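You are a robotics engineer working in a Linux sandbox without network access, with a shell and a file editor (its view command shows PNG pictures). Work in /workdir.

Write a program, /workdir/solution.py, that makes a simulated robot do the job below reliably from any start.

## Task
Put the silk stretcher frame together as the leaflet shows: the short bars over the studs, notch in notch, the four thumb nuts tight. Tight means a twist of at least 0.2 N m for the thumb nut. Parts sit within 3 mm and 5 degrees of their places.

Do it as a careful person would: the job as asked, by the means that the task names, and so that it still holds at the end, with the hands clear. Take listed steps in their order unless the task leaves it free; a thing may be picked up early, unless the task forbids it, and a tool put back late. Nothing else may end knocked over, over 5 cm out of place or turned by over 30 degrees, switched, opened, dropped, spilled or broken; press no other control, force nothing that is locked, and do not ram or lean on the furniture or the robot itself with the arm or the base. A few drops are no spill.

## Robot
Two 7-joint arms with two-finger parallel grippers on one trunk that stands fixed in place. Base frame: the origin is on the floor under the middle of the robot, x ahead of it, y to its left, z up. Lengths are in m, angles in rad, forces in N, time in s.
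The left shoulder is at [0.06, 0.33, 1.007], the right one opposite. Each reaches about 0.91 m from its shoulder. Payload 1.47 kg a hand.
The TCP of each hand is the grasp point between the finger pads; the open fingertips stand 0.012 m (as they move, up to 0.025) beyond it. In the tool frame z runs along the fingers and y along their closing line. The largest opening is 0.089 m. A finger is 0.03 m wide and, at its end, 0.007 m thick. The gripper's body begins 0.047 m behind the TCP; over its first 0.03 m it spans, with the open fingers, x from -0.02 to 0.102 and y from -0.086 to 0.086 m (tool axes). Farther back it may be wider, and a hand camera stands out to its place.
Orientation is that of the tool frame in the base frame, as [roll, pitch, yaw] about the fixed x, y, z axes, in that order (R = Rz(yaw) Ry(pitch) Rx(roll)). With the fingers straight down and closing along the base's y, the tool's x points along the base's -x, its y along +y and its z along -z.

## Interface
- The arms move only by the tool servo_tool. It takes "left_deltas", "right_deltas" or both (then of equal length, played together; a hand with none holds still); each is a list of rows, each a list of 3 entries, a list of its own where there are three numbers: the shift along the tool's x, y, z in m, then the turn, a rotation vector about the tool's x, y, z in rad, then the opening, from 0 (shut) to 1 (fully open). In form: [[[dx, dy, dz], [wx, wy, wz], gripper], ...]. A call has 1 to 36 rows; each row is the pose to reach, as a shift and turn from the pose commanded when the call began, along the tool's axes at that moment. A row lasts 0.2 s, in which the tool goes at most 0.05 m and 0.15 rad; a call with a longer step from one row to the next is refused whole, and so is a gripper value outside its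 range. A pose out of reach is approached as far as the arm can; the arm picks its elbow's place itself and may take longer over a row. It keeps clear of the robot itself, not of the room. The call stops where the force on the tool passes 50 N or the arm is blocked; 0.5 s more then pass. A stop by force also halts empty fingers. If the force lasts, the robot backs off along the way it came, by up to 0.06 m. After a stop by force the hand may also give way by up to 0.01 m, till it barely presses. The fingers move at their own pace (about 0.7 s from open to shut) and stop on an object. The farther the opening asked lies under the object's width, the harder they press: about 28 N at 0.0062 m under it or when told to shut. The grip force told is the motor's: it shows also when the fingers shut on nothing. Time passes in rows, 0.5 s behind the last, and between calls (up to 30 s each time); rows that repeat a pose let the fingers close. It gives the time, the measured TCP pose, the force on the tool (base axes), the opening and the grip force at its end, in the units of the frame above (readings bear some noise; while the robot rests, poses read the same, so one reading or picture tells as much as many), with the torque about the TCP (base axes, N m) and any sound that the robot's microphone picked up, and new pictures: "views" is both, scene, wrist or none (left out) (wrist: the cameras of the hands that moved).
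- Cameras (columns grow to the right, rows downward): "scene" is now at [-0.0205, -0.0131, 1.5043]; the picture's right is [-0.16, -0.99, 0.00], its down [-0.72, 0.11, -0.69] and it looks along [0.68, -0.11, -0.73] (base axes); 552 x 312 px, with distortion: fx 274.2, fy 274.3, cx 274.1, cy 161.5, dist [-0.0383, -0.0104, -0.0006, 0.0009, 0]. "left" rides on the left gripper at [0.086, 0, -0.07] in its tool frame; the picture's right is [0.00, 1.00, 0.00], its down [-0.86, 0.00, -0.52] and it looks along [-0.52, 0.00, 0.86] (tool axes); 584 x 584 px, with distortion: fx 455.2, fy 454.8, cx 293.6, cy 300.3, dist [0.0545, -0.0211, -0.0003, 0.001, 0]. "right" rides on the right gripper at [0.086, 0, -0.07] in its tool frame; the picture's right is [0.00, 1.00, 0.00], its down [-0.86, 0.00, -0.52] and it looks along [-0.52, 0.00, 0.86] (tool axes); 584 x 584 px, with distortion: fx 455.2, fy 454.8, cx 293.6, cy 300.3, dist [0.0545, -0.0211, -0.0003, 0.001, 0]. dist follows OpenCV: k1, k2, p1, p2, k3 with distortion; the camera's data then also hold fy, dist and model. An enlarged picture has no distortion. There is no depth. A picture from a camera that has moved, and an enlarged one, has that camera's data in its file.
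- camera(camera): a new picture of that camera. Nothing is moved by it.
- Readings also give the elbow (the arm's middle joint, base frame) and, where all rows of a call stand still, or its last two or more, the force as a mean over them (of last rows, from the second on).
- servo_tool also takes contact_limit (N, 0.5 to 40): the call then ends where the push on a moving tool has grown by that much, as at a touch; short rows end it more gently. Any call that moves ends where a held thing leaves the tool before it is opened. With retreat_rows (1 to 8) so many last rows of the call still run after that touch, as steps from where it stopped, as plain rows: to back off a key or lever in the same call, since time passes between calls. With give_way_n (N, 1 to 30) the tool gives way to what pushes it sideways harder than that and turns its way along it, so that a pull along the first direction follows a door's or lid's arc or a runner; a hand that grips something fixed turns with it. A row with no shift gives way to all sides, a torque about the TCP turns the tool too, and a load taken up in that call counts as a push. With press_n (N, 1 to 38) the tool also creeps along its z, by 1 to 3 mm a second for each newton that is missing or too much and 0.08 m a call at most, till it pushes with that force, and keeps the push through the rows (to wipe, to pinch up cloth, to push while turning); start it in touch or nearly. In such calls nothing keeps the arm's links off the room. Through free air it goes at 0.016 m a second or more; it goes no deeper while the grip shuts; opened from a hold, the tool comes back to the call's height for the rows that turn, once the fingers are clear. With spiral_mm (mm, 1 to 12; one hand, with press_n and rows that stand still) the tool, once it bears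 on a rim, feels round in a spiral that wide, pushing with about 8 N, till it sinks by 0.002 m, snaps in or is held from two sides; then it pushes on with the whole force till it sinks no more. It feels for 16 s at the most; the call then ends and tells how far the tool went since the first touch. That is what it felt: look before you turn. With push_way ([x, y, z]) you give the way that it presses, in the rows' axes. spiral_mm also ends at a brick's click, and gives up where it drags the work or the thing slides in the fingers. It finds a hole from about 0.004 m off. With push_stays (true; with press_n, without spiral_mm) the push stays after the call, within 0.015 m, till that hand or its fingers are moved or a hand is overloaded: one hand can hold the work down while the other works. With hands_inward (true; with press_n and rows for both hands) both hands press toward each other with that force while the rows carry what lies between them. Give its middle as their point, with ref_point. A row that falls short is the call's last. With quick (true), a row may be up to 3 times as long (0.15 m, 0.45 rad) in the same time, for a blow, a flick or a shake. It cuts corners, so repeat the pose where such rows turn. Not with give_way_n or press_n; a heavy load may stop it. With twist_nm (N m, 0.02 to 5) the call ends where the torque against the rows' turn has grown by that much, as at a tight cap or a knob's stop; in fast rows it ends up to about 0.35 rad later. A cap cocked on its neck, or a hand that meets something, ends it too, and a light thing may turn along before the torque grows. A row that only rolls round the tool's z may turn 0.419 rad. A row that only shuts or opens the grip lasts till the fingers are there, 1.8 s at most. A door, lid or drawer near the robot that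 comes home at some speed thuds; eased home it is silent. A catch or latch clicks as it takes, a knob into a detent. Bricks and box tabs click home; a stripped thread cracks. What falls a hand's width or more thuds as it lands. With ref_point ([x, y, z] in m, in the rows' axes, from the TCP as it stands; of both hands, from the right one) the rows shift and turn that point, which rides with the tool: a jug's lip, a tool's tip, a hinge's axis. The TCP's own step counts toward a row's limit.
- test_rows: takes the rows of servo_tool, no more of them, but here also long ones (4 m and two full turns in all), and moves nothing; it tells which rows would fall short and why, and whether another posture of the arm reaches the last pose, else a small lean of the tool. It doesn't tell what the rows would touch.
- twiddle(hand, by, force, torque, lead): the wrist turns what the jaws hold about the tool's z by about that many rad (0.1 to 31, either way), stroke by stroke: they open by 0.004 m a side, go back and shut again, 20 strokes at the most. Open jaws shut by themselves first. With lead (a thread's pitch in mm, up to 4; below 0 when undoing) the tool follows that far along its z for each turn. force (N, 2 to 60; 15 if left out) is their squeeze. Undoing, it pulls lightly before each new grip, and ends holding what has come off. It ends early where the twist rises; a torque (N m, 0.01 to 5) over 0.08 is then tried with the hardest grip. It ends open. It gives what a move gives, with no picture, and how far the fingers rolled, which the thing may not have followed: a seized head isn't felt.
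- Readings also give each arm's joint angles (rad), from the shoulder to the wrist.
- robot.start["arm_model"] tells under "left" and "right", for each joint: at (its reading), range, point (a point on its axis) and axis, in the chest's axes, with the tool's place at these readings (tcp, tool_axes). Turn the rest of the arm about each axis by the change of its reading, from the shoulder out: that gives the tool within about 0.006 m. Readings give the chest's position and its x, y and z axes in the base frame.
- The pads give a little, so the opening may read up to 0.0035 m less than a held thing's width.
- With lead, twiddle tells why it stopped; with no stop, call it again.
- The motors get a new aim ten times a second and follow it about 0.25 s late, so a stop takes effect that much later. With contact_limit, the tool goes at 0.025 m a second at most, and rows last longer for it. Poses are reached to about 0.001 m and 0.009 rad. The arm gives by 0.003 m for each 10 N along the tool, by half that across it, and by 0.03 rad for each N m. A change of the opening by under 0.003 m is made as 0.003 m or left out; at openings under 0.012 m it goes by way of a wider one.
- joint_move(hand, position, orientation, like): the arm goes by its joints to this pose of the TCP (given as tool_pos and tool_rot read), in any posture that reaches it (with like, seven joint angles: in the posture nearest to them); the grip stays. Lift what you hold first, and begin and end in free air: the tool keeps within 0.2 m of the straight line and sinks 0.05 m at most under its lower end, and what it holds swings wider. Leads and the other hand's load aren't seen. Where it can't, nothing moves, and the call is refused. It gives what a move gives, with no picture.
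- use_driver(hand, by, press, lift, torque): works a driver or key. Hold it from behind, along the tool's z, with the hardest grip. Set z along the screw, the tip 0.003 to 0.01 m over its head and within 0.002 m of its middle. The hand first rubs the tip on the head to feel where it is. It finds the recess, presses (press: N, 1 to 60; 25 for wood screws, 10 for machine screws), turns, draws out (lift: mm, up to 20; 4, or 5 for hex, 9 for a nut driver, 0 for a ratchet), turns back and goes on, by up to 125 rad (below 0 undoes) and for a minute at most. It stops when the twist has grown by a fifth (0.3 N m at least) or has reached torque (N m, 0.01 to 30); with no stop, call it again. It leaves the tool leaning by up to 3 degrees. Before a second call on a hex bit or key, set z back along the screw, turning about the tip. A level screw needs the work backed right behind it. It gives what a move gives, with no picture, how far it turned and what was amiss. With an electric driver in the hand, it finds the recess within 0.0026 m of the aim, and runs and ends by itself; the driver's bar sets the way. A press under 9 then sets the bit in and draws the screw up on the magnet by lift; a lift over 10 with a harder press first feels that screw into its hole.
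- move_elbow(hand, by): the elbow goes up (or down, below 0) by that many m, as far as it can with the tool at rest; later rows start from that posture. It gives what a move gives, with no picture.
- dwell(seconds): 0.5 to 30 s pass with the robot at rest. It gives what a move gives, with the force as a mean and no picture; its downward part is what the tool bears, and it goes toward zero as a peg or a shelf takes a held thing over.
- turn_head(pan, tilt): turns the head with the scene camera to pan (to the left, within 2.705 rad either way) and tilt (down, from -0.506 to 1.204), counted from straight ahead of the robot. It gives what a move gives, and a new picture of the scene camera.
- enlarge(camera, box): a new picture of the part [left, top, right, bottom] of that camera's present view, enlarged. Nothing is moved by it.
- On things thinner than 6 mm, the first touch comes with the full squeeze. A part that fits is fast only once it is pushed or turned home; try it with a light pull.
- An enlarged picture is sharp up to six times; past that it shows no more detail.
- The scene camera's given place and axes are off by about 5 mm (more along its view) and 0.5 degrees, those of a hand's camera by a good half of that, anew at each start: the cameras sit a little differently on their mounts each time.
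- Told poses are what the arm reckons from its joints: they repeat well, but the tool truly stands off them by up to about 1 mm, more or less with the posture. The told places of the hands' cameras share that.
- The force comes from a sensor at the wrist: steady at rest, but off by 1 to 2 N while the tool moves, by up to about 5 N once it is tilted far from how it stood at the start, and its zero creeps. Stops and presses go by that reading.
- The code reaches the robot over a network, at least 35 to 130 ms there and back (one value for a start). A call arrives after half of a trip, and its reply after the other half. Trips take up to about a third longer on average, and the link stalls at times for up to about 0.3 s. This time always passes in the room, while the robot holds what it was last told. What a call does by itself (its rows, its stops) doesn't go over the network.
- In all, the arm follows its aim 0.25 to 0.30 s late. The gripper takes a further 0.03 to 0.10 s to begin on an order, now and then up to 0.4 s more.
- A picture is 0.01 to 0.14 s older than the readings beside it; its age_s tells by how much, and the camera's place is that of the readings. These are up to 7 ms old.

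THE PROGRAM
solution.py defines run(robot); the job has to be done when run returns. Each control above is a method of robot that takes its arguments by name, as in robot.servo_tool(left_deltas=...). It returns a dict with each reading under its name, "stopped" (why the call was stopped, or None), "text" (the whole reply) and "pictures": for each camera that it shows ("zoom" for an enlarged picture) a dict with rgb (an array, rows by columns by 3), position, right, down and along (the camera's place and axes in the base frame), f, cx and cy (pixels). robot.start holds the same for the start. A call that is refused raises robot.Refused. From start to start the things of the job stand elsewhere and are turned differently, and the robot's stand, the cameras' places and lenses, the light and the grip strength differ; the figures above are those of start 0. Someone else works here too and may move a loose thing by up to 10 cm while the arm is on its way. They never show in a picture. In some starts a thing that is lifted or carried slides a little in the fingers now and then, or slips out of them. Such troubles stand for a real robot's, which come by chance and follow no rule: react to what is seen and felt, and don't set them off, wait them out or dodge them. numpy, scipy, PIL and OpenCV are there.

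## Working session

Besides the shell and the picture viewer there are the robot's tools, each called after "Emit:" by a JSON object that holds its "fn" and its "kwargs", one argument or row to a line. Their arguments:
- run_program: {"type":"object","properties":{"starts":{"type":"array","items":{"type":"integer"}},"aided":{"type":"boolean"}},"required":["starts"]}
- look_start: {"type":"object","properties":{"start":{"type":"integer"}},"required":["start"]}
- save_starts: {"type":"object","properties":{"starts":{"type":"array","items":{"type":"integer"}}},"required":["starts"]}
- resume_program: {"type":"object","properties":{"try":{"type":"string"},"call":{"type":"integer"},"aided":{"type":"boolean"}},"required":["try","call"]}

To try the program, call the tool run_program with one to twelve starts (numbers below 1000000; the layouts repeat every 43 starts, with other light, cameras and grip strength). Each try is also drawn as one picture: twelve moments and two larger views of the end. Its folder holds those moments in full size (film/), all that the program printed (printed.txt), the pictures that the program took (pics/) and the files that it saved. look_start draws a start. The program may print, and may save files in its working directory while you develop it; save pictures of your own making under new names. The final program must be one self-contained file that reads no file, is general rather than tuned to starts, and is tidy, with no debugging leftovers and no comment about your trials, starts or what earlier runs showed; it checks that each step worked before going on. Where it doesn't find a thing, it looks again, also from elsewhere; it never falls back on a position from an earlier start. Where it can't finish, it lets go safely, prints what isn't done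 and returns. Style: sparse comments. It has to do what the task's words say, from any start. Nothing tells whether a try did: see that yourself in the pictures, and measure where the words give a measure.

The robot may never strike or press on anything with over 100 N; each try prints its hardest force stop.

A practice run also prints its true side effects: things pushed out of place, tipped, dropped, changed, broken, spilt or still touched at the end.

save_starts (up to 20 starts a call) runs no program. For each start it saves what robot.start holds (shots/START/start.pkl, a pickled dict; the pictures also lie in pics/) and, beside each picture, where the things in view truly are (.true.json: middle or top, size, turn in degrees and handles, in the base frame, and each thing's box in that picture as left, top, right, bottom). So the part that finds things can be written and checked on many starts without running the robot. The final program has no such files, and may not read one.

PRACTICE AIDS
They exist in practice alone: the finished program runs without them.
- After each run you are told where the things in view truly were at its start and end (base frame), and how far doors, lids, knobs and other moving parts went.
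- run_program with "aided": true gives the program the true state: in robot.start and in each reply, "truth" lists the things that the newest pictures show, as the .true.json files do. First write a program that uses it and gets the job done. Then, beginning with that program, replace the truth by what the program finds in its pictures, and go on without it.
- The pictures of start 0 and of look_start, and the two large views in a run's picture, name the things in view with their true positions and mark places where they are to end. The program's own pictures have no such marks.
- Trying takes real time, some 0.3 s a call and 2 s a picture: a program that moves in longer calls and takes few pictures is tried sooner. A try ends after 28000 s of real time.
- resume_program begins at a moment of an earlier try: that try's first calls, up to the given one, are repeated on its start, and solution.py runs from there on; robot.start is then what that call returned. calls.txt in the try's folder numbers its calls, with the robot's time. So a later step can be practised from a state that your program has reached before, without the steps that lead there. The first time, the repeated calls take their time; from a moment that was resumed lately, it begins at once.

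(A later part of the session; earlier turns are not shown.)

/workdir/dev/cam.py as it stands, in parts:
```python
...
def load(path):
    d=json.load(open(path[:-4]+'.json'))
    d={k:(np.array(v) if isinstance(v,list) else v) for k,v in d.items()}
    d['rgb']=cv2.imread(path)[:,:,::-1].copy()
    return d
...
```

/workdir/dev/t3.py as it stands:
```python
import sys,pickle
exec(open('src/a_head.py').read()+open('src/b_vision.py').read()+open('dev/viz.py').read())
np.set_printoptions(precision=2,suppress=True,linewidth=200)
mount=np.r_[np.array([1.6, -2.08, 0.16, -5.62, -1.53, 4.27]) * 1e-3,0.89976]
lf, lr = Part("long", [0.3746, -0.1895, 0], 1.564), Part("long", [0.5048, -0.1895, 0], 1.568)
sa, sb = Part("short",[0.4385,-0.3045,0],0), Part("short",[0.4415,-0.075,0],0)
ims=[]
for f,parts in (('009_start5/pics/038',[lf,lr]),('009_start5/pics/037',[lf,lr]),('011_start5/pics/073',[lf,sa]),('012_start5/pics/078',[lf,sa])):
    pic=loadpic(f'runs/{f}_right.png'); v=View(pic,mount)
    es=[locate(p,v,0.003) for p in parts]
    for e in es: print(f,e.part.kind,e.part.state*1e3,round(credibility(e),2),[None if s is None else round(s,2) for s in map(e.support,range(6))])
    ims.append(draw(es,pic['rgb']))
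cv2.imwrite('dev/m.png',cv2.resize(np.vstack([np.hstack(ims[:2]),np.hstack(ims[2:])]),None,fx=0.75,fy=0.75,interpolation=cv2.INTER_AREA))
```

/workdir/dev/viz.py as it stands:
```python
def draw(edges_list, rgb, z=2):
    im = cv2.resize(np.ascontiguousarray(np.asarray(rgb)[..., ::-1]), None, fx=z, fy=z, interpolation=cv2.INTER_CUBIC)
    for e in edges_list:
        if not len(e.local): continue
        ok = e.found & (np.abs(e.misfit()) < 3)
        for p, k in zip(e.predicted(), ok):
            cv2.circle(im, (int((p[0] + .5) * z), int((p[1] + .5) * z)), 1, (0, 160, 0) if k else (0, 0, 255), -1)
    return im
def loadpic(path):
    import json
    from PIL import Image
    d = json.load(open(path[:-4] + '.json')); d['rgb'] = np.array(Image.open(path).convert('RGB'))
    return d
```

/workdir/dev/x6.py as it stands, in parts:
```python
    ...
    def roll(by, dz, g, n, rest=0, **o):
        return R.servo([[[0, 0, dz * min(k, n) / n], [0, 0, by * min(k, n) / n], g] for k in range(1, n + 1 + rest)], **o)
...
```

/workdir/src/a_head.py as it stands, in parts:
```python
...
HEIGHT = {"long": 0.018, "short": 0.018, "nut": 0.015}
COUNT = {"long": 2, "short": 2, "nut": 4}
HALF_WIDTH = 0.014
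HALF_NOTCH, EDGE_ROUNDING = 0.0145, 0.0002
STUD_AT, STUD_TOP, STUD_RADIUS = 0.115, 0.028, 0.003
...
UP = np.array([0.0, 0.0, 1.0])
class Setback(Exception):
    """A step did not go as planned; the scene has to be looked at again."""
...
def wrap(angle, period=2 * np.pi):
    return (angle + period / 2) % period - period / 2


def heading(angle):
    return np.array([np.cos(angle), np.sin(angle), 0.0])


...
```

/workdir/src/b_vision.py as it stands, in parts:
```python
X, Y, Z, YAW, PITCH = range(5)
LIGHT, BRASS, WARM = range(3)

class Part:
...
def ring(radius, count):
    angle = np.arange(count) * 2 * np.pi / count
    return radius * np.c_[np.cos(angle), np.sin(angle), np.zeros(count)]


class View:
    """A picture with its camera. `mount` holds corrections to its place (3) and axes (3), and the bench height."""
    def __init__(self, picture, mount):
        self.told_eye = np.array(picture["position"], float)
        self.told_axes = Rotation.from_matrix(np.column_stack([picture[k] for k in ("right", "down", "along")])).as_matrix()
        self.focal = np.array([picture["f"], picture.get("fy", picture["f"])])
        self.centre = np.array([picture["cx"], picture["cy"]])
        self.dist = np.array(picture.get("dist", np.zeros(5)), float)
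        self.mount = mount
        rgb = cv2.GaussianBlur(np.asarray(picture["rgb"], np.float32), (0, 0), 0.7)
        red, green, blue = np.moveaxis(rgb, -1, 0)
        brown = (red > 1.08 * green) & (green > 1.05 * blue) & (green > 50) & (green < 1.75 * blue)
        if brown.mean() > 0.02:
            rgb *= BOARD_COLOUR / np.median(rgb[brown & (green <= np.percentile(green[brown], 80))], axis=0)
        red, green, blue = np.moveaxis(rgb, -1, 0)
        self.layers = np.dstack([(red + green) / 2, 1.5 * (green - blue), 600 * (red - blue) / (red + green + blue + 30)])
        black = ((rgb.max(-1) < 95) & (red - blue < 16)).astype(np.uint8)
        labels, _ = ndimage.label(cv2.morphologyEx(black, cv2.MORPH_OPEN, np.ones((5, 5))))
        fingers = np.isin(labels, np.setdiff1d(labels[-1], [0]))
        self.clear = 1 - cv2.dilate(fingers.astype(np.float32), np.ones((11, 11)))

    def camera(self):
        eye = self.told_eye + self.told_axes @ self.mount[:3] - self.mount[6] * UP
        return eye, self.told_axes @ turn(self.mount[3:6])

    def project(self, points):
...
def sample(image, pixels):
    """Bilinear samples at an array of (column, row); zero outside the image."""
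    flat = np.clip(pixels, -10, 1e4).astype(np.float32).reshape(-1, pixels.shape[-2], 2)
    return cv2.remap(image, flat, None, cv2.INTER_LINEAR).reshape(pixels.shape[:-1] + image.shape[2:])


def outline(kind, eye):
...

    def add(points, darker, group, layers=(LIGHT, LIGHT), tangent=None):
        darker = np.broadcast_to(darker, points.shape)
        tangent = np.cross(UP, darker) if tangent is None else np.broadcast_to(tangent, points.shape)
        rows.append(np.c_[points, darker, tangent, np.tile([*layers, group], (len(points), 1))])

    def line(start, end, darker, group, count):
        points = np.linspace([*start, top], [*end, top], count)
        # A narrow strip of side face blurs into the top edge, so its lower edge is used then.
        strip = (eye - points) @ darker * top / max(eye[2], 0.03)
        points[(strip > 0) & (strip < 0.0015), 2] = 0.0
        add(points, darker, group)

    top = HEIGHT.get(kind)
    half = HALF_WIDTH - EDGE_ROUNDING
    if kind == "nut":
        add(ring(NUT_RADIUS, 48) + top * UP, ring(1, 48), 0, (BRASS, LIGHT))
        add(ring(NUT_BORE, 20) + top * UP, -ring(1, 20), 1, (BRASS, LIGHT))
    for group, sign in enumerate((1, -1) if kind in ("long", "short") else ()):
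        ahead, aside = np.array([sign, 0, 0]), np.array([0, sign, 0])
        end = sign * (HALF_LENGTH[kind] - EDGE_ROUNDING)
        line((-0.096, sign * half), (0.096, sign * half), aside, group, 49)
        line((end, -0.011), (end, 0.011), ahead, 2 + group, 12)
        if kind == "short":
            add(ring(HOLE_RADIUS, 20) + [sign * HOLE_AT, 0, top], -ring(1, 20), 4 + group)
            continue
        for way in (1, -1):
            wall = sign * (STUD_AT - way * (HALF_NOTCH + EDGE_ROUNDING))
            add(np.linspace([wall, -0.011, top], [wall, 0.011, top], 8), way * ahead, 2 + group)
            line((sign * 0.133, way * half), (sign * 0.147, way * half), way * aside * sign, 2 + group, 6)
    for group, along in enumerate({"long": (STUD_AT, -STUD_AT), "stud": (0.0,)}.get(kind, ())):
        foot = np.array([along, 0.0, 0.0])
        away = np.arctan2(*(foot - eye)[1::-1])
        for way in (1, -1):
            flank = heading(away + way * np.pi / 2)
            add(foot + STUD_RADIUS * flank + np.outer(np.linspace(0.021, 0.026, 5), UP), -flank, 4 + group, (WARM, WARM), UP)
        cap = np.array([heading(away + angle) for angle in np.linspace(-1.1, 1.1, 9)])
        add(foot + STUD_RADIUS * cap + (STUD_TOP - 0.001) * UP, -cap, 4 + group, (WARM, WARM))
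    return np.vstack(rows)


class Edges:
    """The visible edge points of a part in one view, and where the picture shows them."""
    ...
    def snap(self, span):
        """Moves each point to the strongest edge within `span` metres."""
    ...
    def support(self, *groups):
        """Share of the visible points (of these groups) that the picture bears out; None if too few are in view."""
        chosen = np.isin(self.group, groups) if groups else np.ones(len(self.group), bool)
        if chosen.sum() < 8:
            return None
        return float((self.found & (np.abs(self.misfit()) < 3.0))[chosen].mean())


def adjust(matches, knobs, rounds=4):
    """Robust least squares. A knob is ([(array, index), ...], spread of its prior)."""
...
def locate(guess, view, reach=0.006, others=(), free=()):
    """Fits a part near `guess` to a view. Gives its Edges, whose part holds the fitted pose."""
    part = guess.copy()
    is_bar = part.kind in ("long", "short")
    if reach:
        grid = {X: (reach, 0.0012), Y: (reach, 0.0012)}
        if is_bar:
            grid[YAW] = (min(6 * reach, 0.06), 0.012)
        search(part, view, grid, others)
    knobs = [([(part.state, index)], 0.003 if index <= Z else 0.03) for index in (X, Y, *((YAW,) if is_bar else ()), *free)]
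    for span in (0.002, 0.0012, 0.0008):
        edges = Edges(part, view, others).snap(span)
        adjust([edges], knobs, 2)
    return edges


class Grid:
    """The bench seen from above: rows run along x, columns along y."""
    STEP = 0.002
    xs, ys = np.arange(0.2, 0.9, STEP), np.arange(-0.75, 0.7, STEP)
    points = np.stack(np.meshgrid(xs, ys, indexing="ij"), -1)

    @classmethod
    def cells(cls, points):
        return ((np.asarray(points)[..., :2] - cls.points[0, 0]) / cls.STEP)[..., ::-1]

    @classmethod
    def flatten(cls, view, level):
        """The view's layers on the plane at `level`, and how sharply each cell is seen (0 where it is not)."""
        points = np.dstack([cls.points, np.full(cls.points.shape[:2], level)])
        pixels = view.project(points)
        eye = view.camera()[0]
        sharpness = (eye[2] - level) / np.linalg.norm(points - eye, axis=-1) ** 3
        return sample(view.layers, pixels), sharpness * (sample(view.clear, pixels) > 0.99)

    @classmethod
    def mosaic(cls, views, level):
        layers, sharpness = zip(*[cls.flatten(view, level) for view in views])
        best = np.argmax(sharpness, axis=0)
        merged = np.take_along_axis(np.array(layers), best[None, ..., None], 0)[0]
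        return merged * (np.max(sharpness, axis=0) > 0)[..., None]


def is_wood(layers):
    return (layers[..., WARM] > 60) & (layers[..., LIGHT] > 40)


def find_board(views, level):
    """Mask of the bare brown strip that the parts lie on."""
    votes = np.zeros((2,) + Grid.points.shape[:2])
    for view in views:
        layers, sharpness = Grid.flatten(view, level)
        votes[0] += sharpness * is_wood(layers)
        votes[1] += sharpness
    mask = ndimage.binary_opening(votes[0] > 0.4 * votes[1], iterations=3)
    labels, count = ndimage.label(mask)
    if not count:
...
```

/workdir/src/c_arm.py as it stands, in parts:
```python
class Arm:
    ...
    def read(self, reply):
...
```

View /workdir/dev/m.png

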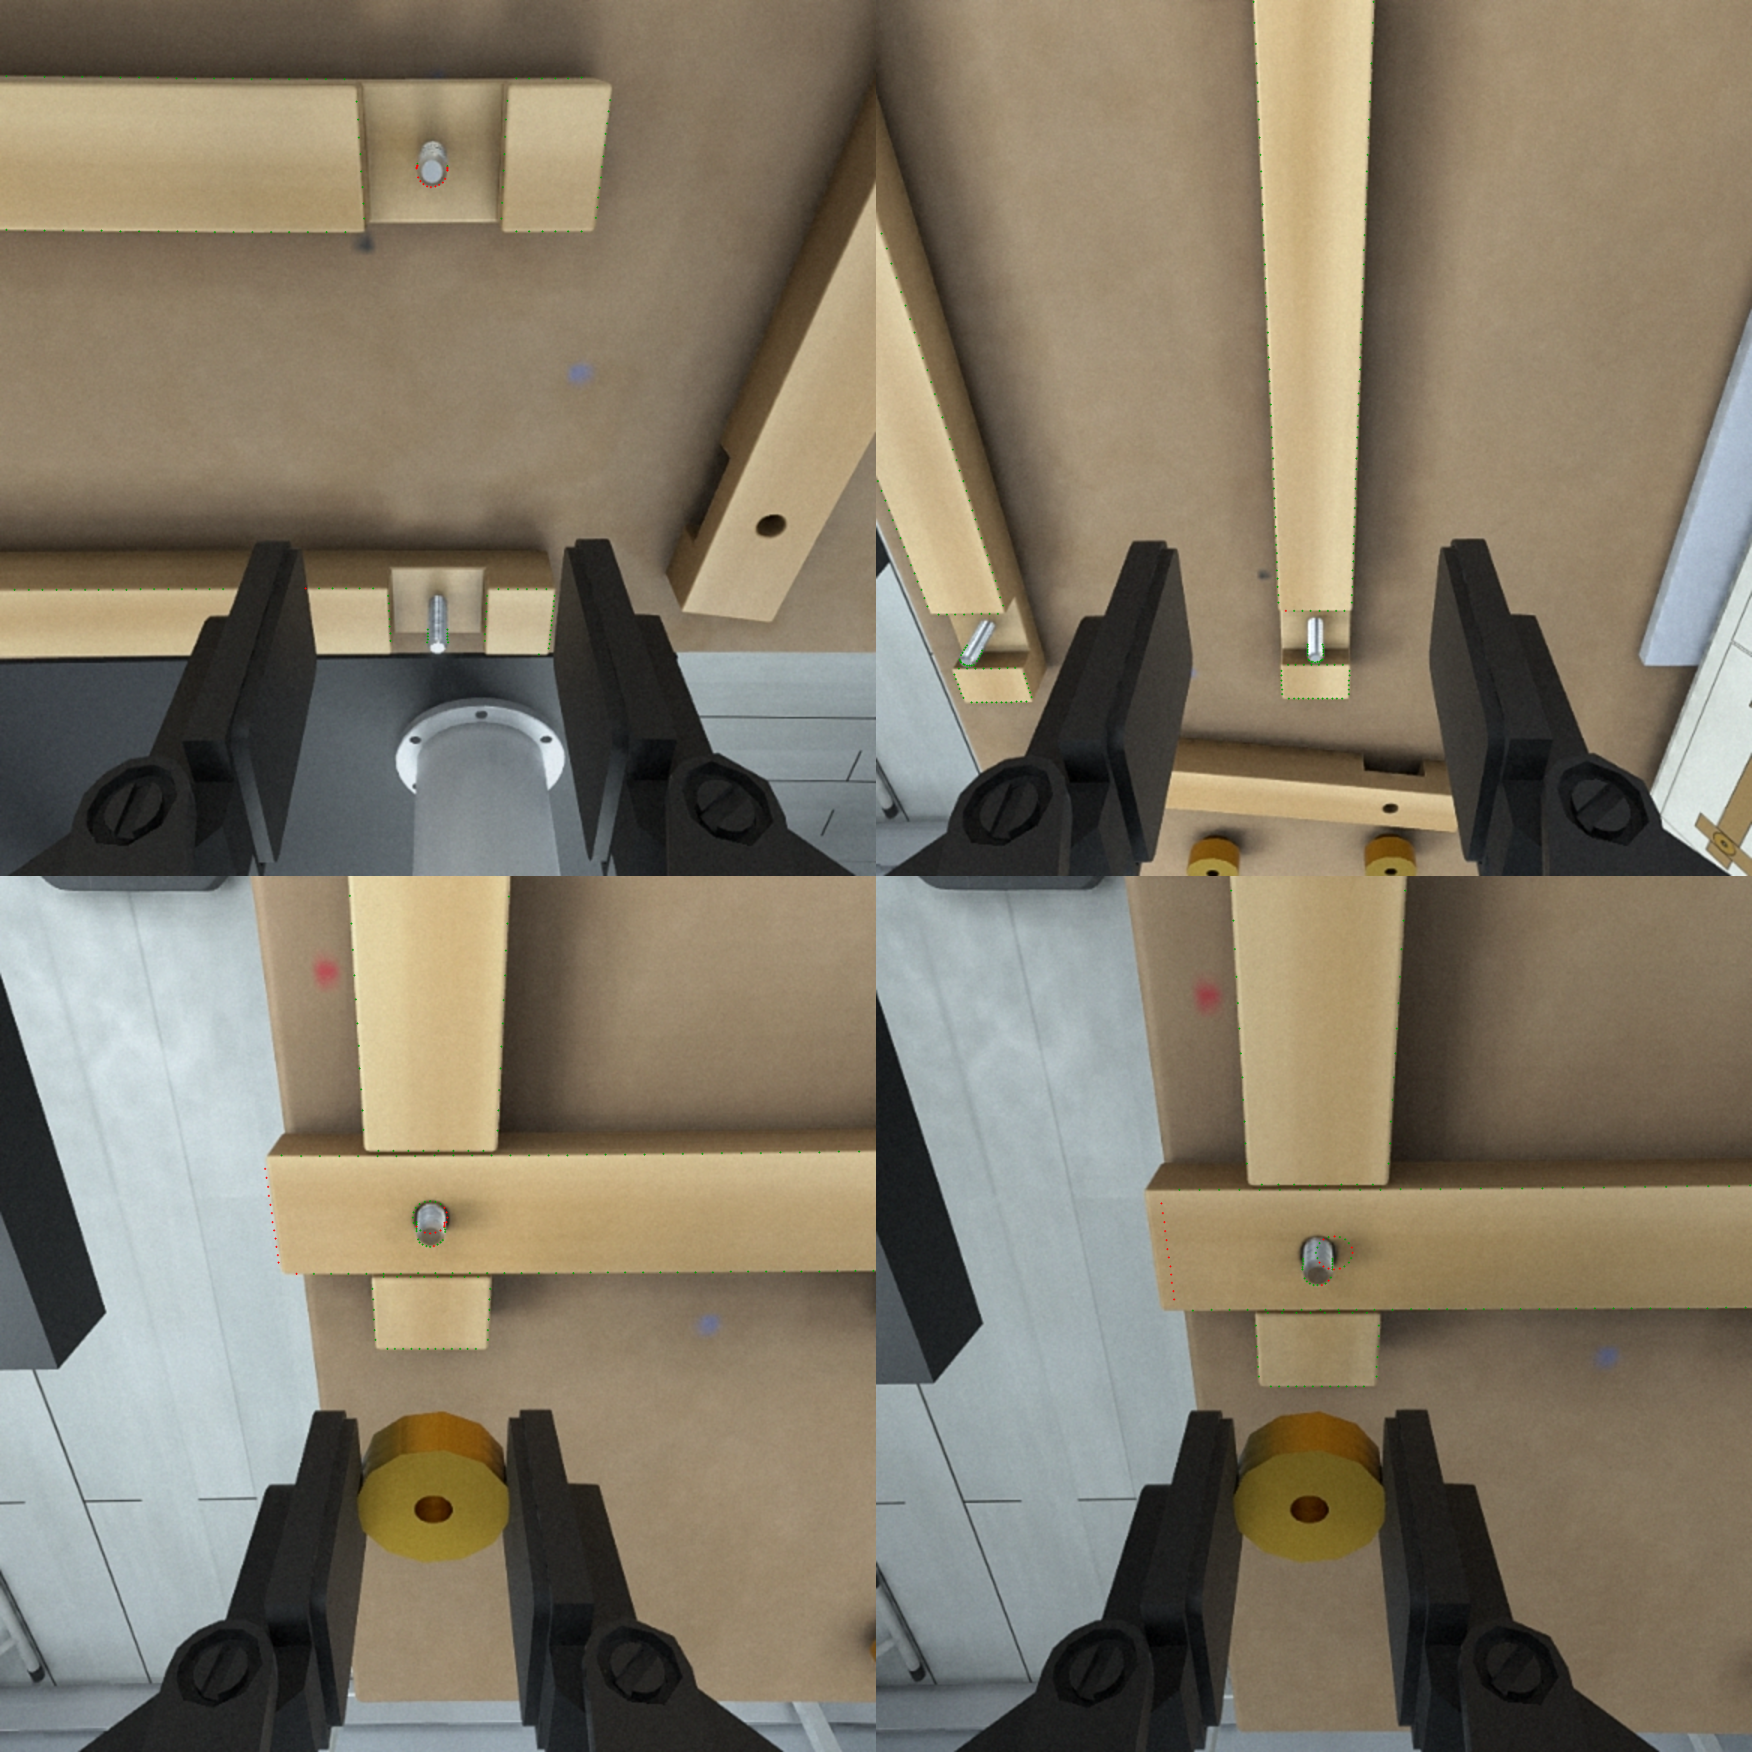

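```bash
cd /workdir && python - <<'EOF'
b=open('src/b_vision.py').read()
def rep(old,new):
    global b
    assert b.count(old)==1,(old,b.count(old))
    b=b.replace(old,new)
rep("LIGHT, BRASS, WARM = range(3)","LIGHT, BRASS, WARM, WOOD = range(4)")
rep("""        self.layers = np.dstack([(red + green) / 2, 1.5 * (green - blue), 600 * (red - blue) / (red + green + blue + 30)])
""","""        warm = 600 * (red - blue) / (red + green + blue + 30)
        self.layers = np.dstack([(red + green) / 2, 1.5 * (green - blue), warm, np.minimum(warm, 60)])
""")
rep("layers=(LIGHT, LIGHT), tangent=None","layers=(LIGHT, WOOD), tangent=None")
rep("top = HEIGHT.get(kind)","top = HEIGHT[kind]")
rep("""enumerate((1, -1) if kind in ("long", "short") else ()):""","""enumerate(() if kind == "nut" else (1, -1)):""")
rep("""top], -ring(1, 20), 4 + group)""","""top], -ring(1, 20), 4 + group, (LIGHT, LIGHT))""")
rep("""    for group, along in enumerate({"long": (STUD_AT, -STUD_AT), "stud": (0.0,)}.get(kind, ())):
        foot = np.array([along, 0.0, 0.0])
""","""        foot = STUD_AT * ahead
""")
rep("4 + group, (WARM, WARM), UP)","4 + group, (WARM, LIGHT), UP + heading(away))")
rep("4 + group, (WARM, WARM))","4 + group, (WARM, LIGHT))")
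rep("""    is_bar = part.kind in ("long", "short")""","""    is_bar = part.kind != "nut\"""")
open('src/b_vision.py','w').write(b)
EOF
python dev/t3.py
```

```text
009_start5/pics/038 long [ 374.05 -189.05    0.   1562.74    0.  ] 0.83 [None, 0.95, None, 1.0, None, 1.0]
009_start5/pics/038 long [ 504.18 -188.95    0.   1568.59    0.  ] 0.8 [1.0, 1.0, None, 1.0, None, 0.53]
009_start5/pics/037 long [ 374.39 -189.56    0.   1564.15    0.  ] 0.9 [1.0, 1.0, None, 1.0, None, 1.0]
009_start5/pics/037 long [ 504.52 -189.75    0.   1566.63    0.  ] 0.9 [1.0, 1.0, None, 0.97, None, 1.0]
011_start5/pics/073 long [ 374.27 -189.16    0.   1564.09    0.  ] 0.89 [1.0, 1.0, None, 1.0, None, 0.95]
011_start5/pics/073 short [ 438.41 -304.42    0.     -2.66    0.  ] 0.79 [1.0, 1.0, None, 1.0, None, 0.5]
012_start5/pics/078 long [ 374.08 -188.68    0.   1563.97    0.  ] 0.9 [1.0, 1.0, None, 1.0, None, 1.0]
012_start5/pics/078 short [ 438.27 -303.98    0.     -2.8     0.  ] 0.79 [1.0, 1.0, None, 1.0, None, 0.5]
```

```bash
cd /workdir && python - <<'EOF'
b=open('src/b_vision.py').read()
i=b.index("class Grid:")
b=b[:i]+'''class Grid:
    """The bench seen from above: rows run along x, columns along y."""
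    STEP = 0.002
    xs, ys = np.arange(0.2, 0.9, STEP), np.arange(-0.75, 0.7, STEP)
    points = np.stack(np.meshgrid(xs, ys, indexing="ij"), -1)

    @classmethod
    def lookup(cls, field, points):
        cells = (np.asarray(points)[..., :2] - cls.points[0, 0]) / cls.STEP
        return ndimage.map_coordinates(field, np.moveaxis(cells, -1, 0), order=1, mode="nearest")

    @classmethod
    def depth(cls, mask):
        """How far each cell lies inside the mask (below 0: outside)."""
        return (ndimage.distance_transform_edt(mask) - ndimage.distance_transform_edt(~mask)) * cls.STEP

    @classmethod
    def flatten(cls, view, level):
        """The view's layers on the plane at `level`, and how sharply each cell is seen (0 where it is not)."""
        points = np.dstack([cls.points, np.full(cls.points.shape[:2], level)])
        pixels = view.project(points)
        eye = view.camera()[0]
        sharpness = (eye[2] - level) / np.linalg.norm(points - eye, axis=-1) ** 3
        return sample(view.layers, pixels), sharpness * (sample(view.clear, pixels) > 0.99)

    @classmethod
    def mosaic(cls, views, level):
        layers, sharpness = zip(*[cls.flatten(view, level) for view in views])
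        best = np.argmax(sharpness, axis=0)
        merged = np.take_along_axis(np.array(layers), best[None, ..., None], 0)[0]
        return merged * (np.max(sharpness, axis=0) > 0)[..., None]


class Board:
    """The bare brown strip of the bench that the parts lie on."""

    def __init__(self, views):
        votes = np.zeros((2,) + Grid.points.shape[:2])
        for view in views:
            layers, sharpness = Grid.flatten(view, 0.0)
            votes += [sharpness * (layers[..., WARM] > 60) * (layers[..., LIGHT] > 40), sharpness]
        labels, count = ndimage.label(ndimage.binary_opening(votes[0] > 0.4 * votes[1], iterations=3))
        if not count:
            raise Setback("the bench is not in view")
        mask = ndimage.binary_fill_holes(labels == 1 + np.argmax(np.bincount(labels.ravel())[1:]))
        self.front = np.median(Grid.xs[np.argmax(mask, 0)[mask.any(0)]])
        right = np.percentile(Grid.ys[np.argmax(mask, 1)[mask.any(1)]], 30)
        behind = ~mask & (Grid.points[..., 0] > self.front + 0.2) & (Grid.points[..., 1] > right + 0.04)
        self.inside, self.free = Grid.depth(mask), -Grid.depth(behind)

    def margin(self, points):
        return Grid.lookup(self.inside, points).min(-1)

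    def room(self, points):
        """Distance of the points from whatever stands behind the strip; the leaflet there leans back."""
        return Grid.lookup(self.free, points - points[..., 2:] * [0.3, 0.0, 0.0]).min(-1)


def peaks(score, floor, apart, limit):
    top = (score == ndimage.maximum_filter(score, apart)) & (score > floor)
    cells = np.argwhere(top)
    return cells[np.argsort(-score[top])[:limit]]


def bar_candidates(light, near):
    """Places where a bright ridge of a bar's width runs for 0.2 m."""
    rows, columns = light.shape
    size = int(np.hypot(rows, columns)) + 1
    best, best_yaw = np.zeros_like(light), np.zeros_like(light)
    for degrees in range(0, 180, 3):
        warp = cv2.getRotationMatrix2D((columns / 2, rows / 2), degrees, 1.0)
        warp[:, 2] += [(size - columns) / 2, (size - rows) / 2]
        turned = cv2.warpAffine(light, warp, (size, size))
        inner = np.minimum(*(np.roll(cv2.blur(turned, (3, 5)), k, 0) for k in (3, -3)))
        outer = np.maximum(*(np.roll(cv2.blur(turned, (3, 3)), k, 0) for k in (10, -10)))
        ridge = np.clip(inner - outer, 0, 35)
        beyond = cv2.blur(ridge, (9, 1))
        score = cv2.blur(ridge, (99, 1)) - 0.1 * (np.roll(beyond, 56, 1) + np.roll(beyond, -56, 1))
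        score = cv2.warpAffine(score, warp, (columns, rows), flags=cv2.INTER_LINEAR | cv2.WARP_INVERSE_MAP)
        best_yaw[score > best] = np.pi / 2 - np.radians(degrees)
        best = np.maximum(best, score)
    return [([*Grid.points[i, j], 0.0], best_yaw[i, j]) for i, j in peaks(best * near, 14, 13, 14)]


def nut_candidates(layers, near):
    """Places of a yellow or glaring disc with a darker bore."""
    radius = np.hypot(*np.mgrid[-11:12, -11:12]) * Grid.STEP

    def mean(image, low, high):
        band = (radius >= low) & (radius < high)
        return cv2.filter2D(image, -1, band / band.sum())

    score = np.zeros(layers.shape[:2], np.float32)
    for layer in (BRASS, LIGHT):
        image = np.ascontiguousarray(layers[..., layer])
        disc = mean(image, 0.005, 0.012)
        score = np.maximum(score, disc - np.maximum(mean(image, 0.015, 0.021), mean(image, 0, 0.0025)))
    return [[*Grid.points[i, j], 0.0] for i, j in peaks(score * near, 18, 9, 14)]


def credibility(edges):
    """0 to 1: how well the fit shows a part of just this kind."""
    shares = [edges.support(group) for group in range(2 if edges.part.kind == "nut" else 6)]
    seen = [share for share in shares if share is not None]
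    if len(seen) < max(2, len(shares) - 3):
        return 0.0
    return float(np.mean(seen) * min(1.0, 0.3 + 1.5 * min(seen)) * (len(seen) / len(shares)) ** 0.25)


def best_fit(guess, views, reach, others=(), free=()):
    """The fit in the most telling of the views."""
    ranked = sorted(views, key=lambda view: -np.sqrt(Edges(guess, view, others).scale).sum())[:2]
    return max((locate(guess, view, reach, others, free) for view in ranked), key=credibility)


def find_parts(views, board):
    """Fits of all upright parts on the board, the most credible first."""
    near = board.inside > -0.006
    light = np.ascontiguousarray(Grid.mosaic(views, HEIGHT["long"])[..., LIGHT])
    fits = [best_fit(Part(kind, pos, yaw), views, 0.006) for pos, yaw in bar_candidates(light, near) for kind in BARS]
    for view in views:
        layers, sharpness = Grid.flatten(view, HEIGHT["nut"])
        fits += [locate(Part("nut", pos), view, 0.003) for pos in nut_candidates(layers, near & (sharpness > 0))]
    return sorted(fits, key=lambda edges: -credibility(edges) - 1e-5 * edges.scale.sum() / (len(edges.scale) + 1))


def calibrate(parts, views):
    """Fits the views' common mount together with the parts. Gives the matches that it rests on."""
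    mount = views[0].mount
    matches, knobs = [], [([(mount, index)], spread) for index, spread in enumerate([0.004] * 3 + [0.006] * 3 + [0.02])]
    for part in parts:
        fits = [edges for edges in (locate(part, view, 0.008, free=(Z,)) for view in views) if credibility(edges) > 0.55]
        for edges in fits:
            edges.part = part
        if fits:
            matches += fits
            knobs += [([(part.state, index)], spread) for index, spread in ((X, 0.02), (Y, 0.02), (YAW, 0.1))]
    if matches:
        adjust(matches, knobs, 8)
        for span in (0.0012, 0.0008):
            matches = [Edges(edges.part, edges.view).snap(span) for edges in matches]
            adjust(matches, knobs, 3)
    return matches
'''
open('src/b_vision.py','w').write(b)
a=open('src/a_head.py').read()
a=a.replace('''HALF_WIDTH = 0.014
''','''BARS = ("long", "short")
HALF_WIDTH = 0.014
''')
open('src/a_head.py','w').write(a)
EOF
cat > dev/t4.py <<'EOF'
import sys,pickle,time,json
exec(open('src/a_head.py').read()+open('src/b_vision.py').read()+open('dev/viz.py').read())
np.set_printoptions(precision=1,suppress=True,linewidth=200)
out=[]
for s in range(43):
    st=pickle.load(open(f'shots/{s}/start.pkl','rb'))
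    vs=[View(p,np.r_[np.zeros(6),0.9]) for p in st['pictures'].values()]
    out.append(round(float(Board(vs).front),3))
print(out)
ims=[]
for s in (0,2,10,20,28,31,33,34):
    log=pickle.load(open(f'runs/008_start{s}/log.pkl','rb'))
    mounts={h:np.r_[np.zeros(6),0.9] for h in('left','right')}
    views=[View(l[2],mounts[l[1]]) for l in log[:4]]
    t0=time.time()
    board=Board(views)
    fits=find_parts(views,board)
    keep=[]
    for e in fits:
        if all(np.linalg.norm(e.part.pos-k.part.pos)>0.02 or k.part.kind!=e.part.kind for k in keep): keep.append(e)
    print(s,f'{time.time()-t0:.1f}s front {board.front:.3f}',' '.join(f'{e.part.kind[0]}{credibility(e):.2f}' for e in keep[:12]))
    parts=[e.part for e in keep[:8]]
    cv=[View(log[i][2],mounts['right']) for i in (4,5,6,7,8)]
    ms=calibrate(parts,cv)
    print('   ',mounts['right']*1e3,len(ms),' '.join(f'{m.part.kind[0]}{m.support() or 0:.2f}' for m in ms),f'{time.time()-t0:.1f}s')
    board=Board(views)
    im=np.clip(Grid.mosaic(views,0)[...,LIGHT],0,255).astype(np.uint8); im=np.dstack([im]*3)
    im[np.abs(board.inside)<0.003]=(0,200,0); im[np.abs(board.free)<0.003]=(0,0,255)
    ims.append(im[::-1,::-1])
cv2.imwrite('dev/m.png',np.vstack([np.hstack(ims[i:i+2]) for i in range(0,8,2)]))
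EOF
python dev/t4.py
```

```text
[0.376, 0.424, 0.284, 0.422, 0.286, 0.332, 0.288, 0.38, 0.334, 0.288, 0.288, 0.38, 0.286, 0.378, 0.332, 0.422, 0.338, 0.378, 0.42, 0.424, 0.28, 0.378, 0.326, 0.334, 0.374, 0.334, 0.332, 0.424, 0.426, 0.33, 0.292, 0.384, 0.284, 0.42, 0.38, 0.33, 0.42, 0.336, 0.426, 0.382, 0.426, 0.288, 0.426]
0 2.4s front 0.390 n1.00 n1.00 n1.00 n1.00 s0.98 l0.90 l0.90 s0.68 s0.64 n0.45 n0.43 s0.42
    [  2.4  -0.7  -3.4  -2.9  -3.5   0.1 899.6] 20 n1.00 n1.00 n1.00 n1.00 n1.00 n1.00 n1.00 n1.00 n1.00 n0.94 s0.99 l1.00 l0.99 l1.00 l0.98 l0.98 l0.99 l0.98 l0.97 l1.00 3.5s
2 2.3s front 0.290 n1.00 n1.00 n1.00 n1.00 s0.98 l0.98 l0.97 s0.90 l0.56 s0.52 n0.51 n0.40
    [ -2.    3.7   1.1  -1.4  -0.   -4.  900.1] 17 n1.00 n1.00 n1.00 n1.00 n1.00 n1.00 s0.98 s1.00 l1.00 l1.00 l0.99 l0.96 l0.95 l0.98 l1.00 l0.99 l1.00 3.2s
10 2.3s front 0.288 n1.00 n1.00 l1.00 s1.00 n1.00 l1.00 n1.00 s0.84 s0.67 n0.49 n0.45 n0.44
    [ -0.    1.2   1.    1.4   2.4  -1.6 899.3] 13 l1.00 l0.98 l1.00 l0.94 l0.87 s1.00 s1.00 n1.00 l0.97 l0.97 l0.99 l0.96 l1.00 3.2s
20 2.4s front 0.290 n1.00 n1.00 n1.00 n1.00 s0.90 l0.90 l0.90 s0.72 n0.50 n0.43 n0.38 n0.33
    [ -2.9   2.9  -4.9   1.5   2.8   1.1 899.7] 19 n0.59 n0.44 n0.50 n0.62 n0.68 n1.00 n1.00 n1.00 l1.00 l1.00 l0.99 l1.00 l0.97 l0.92 l0.99 l0.98 s1.00 s0.99 s1.00 3.4s
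28 2.4s front 0.444 n1.00 n1.00 n1.00 s1.00 n1.00 s0.97 l0.95 l0.95 n0.39 n0.38 n0.38 n0.37
    [  1.3  -0.8   2.6  -7.    3.2   0.9 900.2] 22 n0.88 n0.94 n1.00 n0.91 n1.00 n0.88 n0.90 n0.93 n0.87 n0.91 n1.00 n1.00 s0.98 l0.99 l0.99 l0.95 l0.99 l0.92 l0.97 l1.00 l0.84 l0.99 3.4s
31 2.2s front 0.394 n1.00 s1.00 n1.00 n1.00 l1.00 l1.00 n1.00 s0.98 n0.35 n0.30 n0.27 n0.25
    [ -4.2  -1.8   0.5   1.7   1.9  -4.2 899.1] 22 s1.00 s1.00 s1.00 s0.99 s0.91 n1.00 l1.00 l1.00 l0.99 l0.88 l1.00 l1.00 l0.84 l0.93 l1.00 n1.00 n1.00 s1.00 s0.97 s1.00 s1.00 s0.88 3.4s
33 2.1s front 0.442 n1.00 n1.00 s1.00 n1.00 n1.00 s0.99 l0.90 l0.90 n0.45 n0.43 n0.39 n0.35
    [  1.3  -0.    0.6   2.6  -3.1  18.9 900.7] 22 n1.00 n1.00 n1.00 n1.00 n1.00 n1.00 s1.00 s0.97 s1.00 s1.00 s0.99 n1.00 n0.91 l0.98 l1.00 l0.99 l0.99 l0.93 l0.97 l0.98 l1.00 l0.95 3.3s
34 1.9s front 0.386 n1.00 n1.00 n1.00 n1.00 s0.96 l0.90 l0.90 n0.46 n0.45 n0.40 n0.36 n0.35
    [ -1.3   2.2  -4.3  -0.3  -2.3  -6.4 899.8] 11 n1.00 s0.98 l0.99 l0.99 l1.00 l0.96 l0.97 l0.99 l1.00 l0.95 l1.00 2.6s
```

View /workdir/dev/m.png

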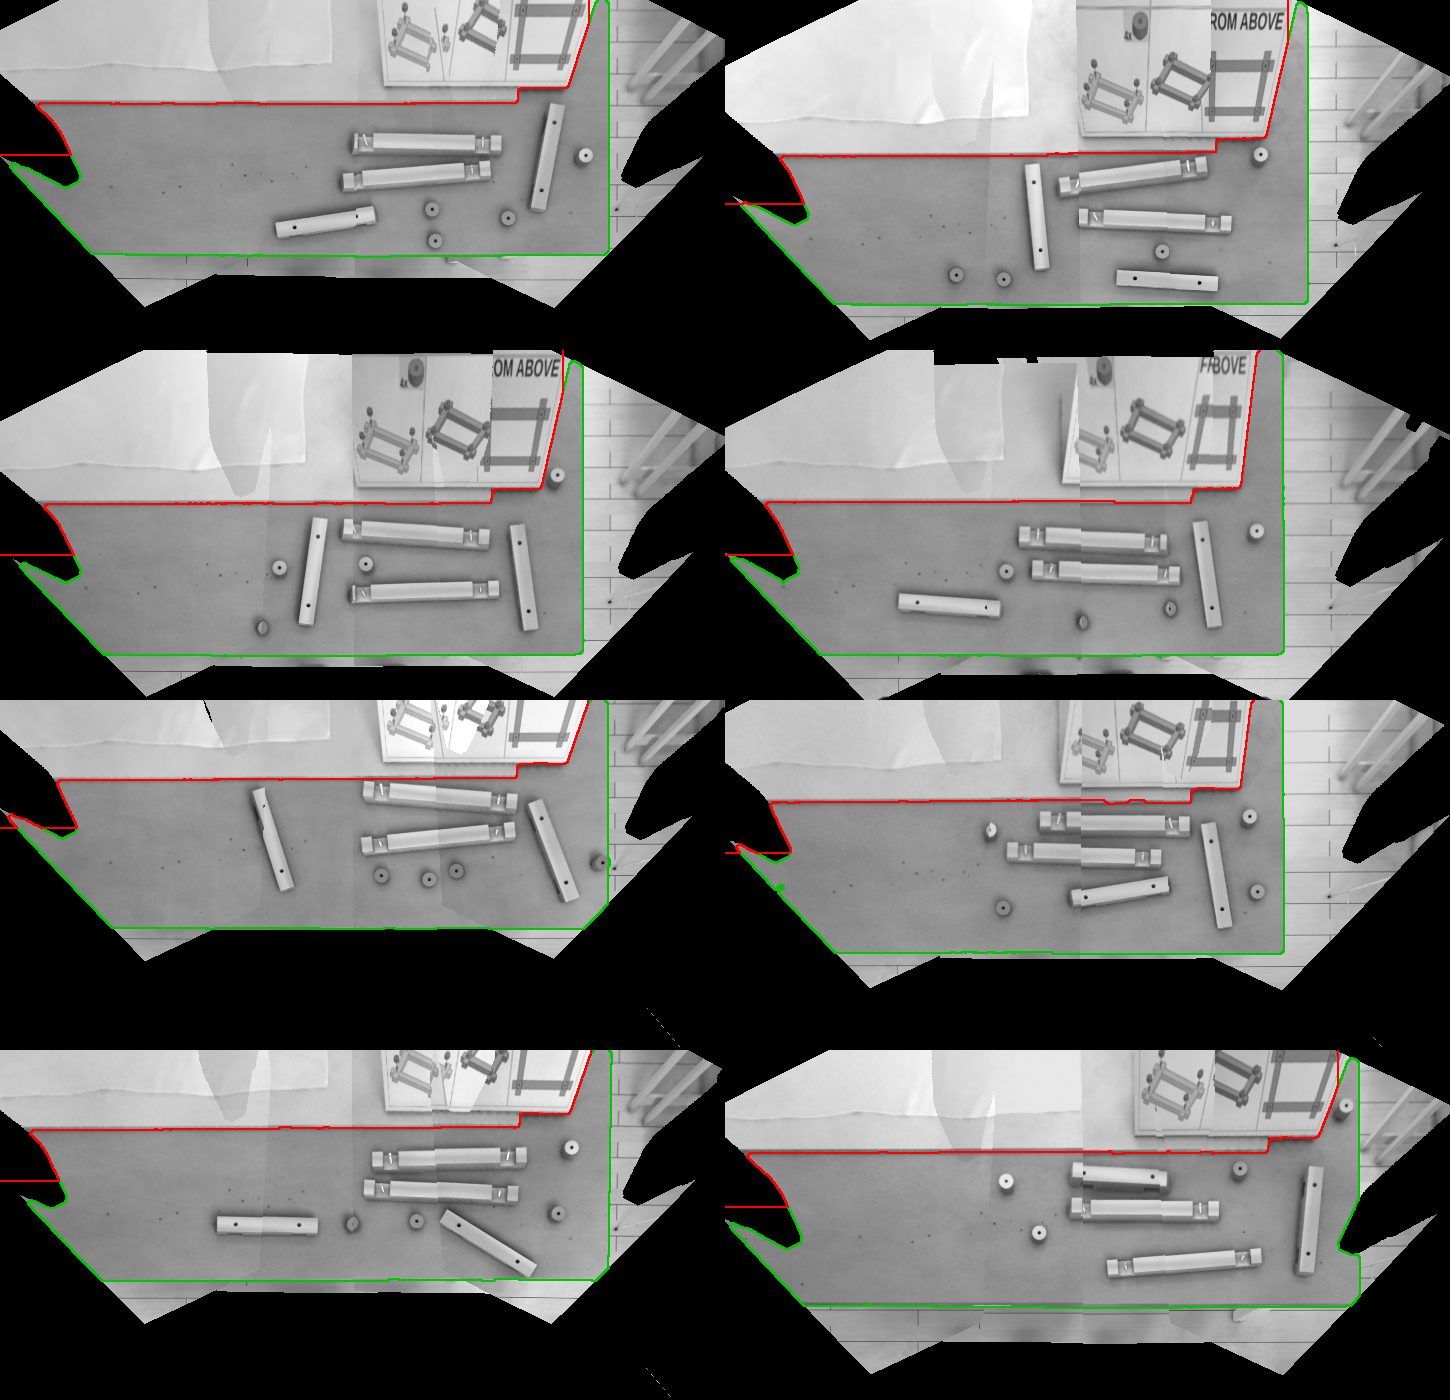

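```bash
cd /workdir && cat > dev/t5.py <<'EOF'
import sys,pickle,time,json,glob
exec(open('src/a_head.py').read()+open('src/b_vision.py').read()+open('dev/viz.py').read())
np.set_printoptions(precision=1,suppress=True,linewidth=200)
ims=[]
for s in (0,20,34):
    log=pickle.load(open(f'runs/008_start{s}/log.pkl','rb'))
    mounts={h:np.r_[np.zeros(6),0.9] for h in('left','right')}
    views=[View(l[2],mounts[l[1]]) for l in log[:4]]
    truth=list({(t['name'],tuple(t['centre'])):t for l in log[:4] for t in l[3] if 'short' in t['name']}.values())
    board=Board(views)
    light = np.ascontiguousarray(Grid.mosaic(views, HEIGHT["long"])[..., LIGHT])
    c=bar_candidates(light, board.inside>-0.006)
    for t in truth:
        p=Part('short',t['centre'][:2]+[0],np.radians(t['yaw']))
        d=min(c,key=lambda k:np.linalg.norm(k[0]-p.pos))
        print(s,t['centre'],'cand',(d[0]-p.pos)*1e3,round(np.degrees(wrap(d[1]-p.yaw,np.pi)),1))
        for i,v in enumerate(views):
            e=locate(p,v,0.008)
            if len(e.local)>20: print('   ',i,(e.part.state-p.state)*1e3,round(credibility(e),2),[None if s is None else round(s,2) for s in map(e.support,range(6))])
EOF
python dev/t5.py
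```

```text
0 [0.45, 0.046, 0.909] cand [ 0. -2.  0.] 0.0
    0 [-1.8 -0.6  0.  -3.7  0. ] 0.0 [None, None, 1.0, None, None, None]
    2 [ 0.1 -2.9  0.   3.5  0. ] 0.9 [1.0, 1.0, None, 1.0, None, 1.0]
    3 [-0.7 -1.   0.  -6.1  0. ] 0.98 [0.88, 1.0, 1.0, 1.0, 1.0, 1.0]
0 [0.573, -0.389, 0.909] cand [-1.  1.  0.] -1.0
    1 [-0.1 -0.5  0.   8.3  0. ] 0.23 [1.0, 1.0, 0.0, 1.0, 0.55, 1.0]
20 [0.381, 0.247, 0.909] cand [ 1. -1.  0.] 1.0
    0 [ 1.4 -1.6  0.  -2.7  0. ] 0.23 [1.0, 1.0, 1.0, 0.0, 1.0, 0.65]
    3 [ 1.5 -0.4  0.  -3.4  0. ] 0.9 [1.0, 1.0, 1.0, None, 1.0, None]
20 [0.441, -0.266, 0.909] cand [-3.  2.  0.] 1.0
    1 [-3.5  1.4  0.   0.4  0. ] 0.72 [0.98, 1.0, 1.0, 0.92, 1.0, 0.35]
    2 [-2.6  4.3  0.  -1.   0. ] 0.41 [1.0, 1.0, 1.0, 0.17, 1.0, 0.35]
34 [0.631, -0.089, 0.909] cand [-3. -1.  0.] -3.0
    1 [ -2.8  -0.5   0.  -11.2   0. ] 0.9 [1.0, 1.0, 1.0, None, 1.0, None]
    2 [ -4.5   2.    0.  -10.3   0. ] 0.22 [1.0, 1.0, 1.0, 0.0, 1.0, 0.4]
    3 [ 3.6 -1.9  0.  -9.1  0. ] 0.96 [1.0, 1.0, None, 1.0, 1.0, 1.0]
34 [0.547, -0.461, 0.909] cand [-1.  3.  0.] -1.0
    1 [ -1.7   3.7   0.  -10.8   0. ] 0.22 [1.0, 1.0, 0.0, 1.0, 0.5, 1.0]
```

```bash
cd /workdir && cat > dev/t5.py <<'EOF'
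import sys,pickle,time,json,glob
exec(open('src/a_head.py').read()+open('src/b_vision.py').read()+open('dev/viz.py').read())
np.set_printoptions(precision=1,suppress=True,linewidth=200)
log=pickle.load(open(f'runs/008_start20/log.pkl','rb'))
m=np.array([ -2.9,2.9,-4.9,1.5,2.8,1.1,899.7])*1e-3
for l in log: print([t['centre'] for t in l[3] if 'nut' in t['name']])
ims=[]
for l in log[4:10]:
    v=View(l[2],m); es=[]
    for t in l[3]:
        if 'nut' in t['name']:
            e=locate(Part('nut',t['centre'][:2]+[0]),v,0.004); es.append(e); print(e.part.pos*1e3,round(credibility(e),2),end=' | ')
    print()
    ims.append(draw(es,l[2]['rgb'],1))
cv2.imwrite('dev/m.png',np.vstack([np.hstack(ims[:3]),np.hstack(ims[3:])]))
EOF
python dev/t5.py
```

```text
[[0.444, 0.134, 0.907], [0.523, -0.361, 0.907], [0.349, -0.017, 0.907], [0.375, -0.193, 0.907]]
[[0.444, 0.134, 0.907], [0.523, -0.361, 0.907], [0.349, -0.017, 0.907], [0.375, -0.193, 0.907]]
[[0.444, 0.134, 0.907], [0.523, -0.361, 0.907], [0.349, -0.017, 0.907], [0.375, -0.193, 0.907]]
[[0.444, 0.134, 0.907], [0.523, -0.361, 0.907], [0.349, -0.017, 0.907], [0.375, -0.193, 0.907]]
[[0.444, 0.134, 0.907], [0.523, -0.361, 0.907], [0.349, -0.017, 0.907], [0.375, -0.193, 0.907]]
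[[0.444, 0.134, 0.907], [0.523, -0.361, 0.907], [0.349, -0.017, 0.907], [0.375, -0.193, 0.907]]
[[0.444, 0.134, 0.907], [0.523, -0.361, 0.907], [0.349, -0.017, 0.907], [0.375, -0.193, 0.907]]
[[0.444, 0.134, 0.907], [0.523, -0.361, 0.907], [0.349, -0.017, 0.907], [0.375, -0.193, 0.907]]
[[0.444, 0.134, 0.907], [0.523, -0.361, 0.907], [0.349, -0.017, 0.907], [0.375, -0.193, 0.907]]
[[0.444, 0.134, 0.907], [0.523, -0.361, 0.907], [0.349, -0.017, 0.907], [0.375, -0.193, 0.907]]
[444. 134.   0.] 0.0 | [ 525.  -360.9    0. ] 1.0 | [349. -17.   0.] 0.0 | [ 376.5 -193.2    0. ] 1.0 | 
[444. 134.   0.] 0.0 | [ 524.8 -360.9    0. ] 1.0 | [349. -17.   0.] 0.0 | [ 376.2 -193.1    0. ] 1.0 | 
[444. 134.   0.] 0.0 | [ 523. -361.    0.] 0.0 | [349. -17.   0.] 0.0 | [ 376.3 -192.9    0. ] 1.0 | 
[444. 134.   0.] 0.0 | [ 523. -361.    0.] 0.0 | [350.5 -18.2   0. ] 1.0 | [ 376.5 -193.     0. ] 1.0 | 
[444. 134.   0.] 0.0 | [ 523. -361.    0.] 0.0 | [349. -17.   0.] 0.0 | [ 376.4 -192.9    0. ] 1.0 | 
[444. 134.   0.] 0.0 | [ 523. -361.    0.] 0.0 | [349. -17.   0.] 0.0 | [ 376.1 -192.9    0. ] 1.0 | 
```

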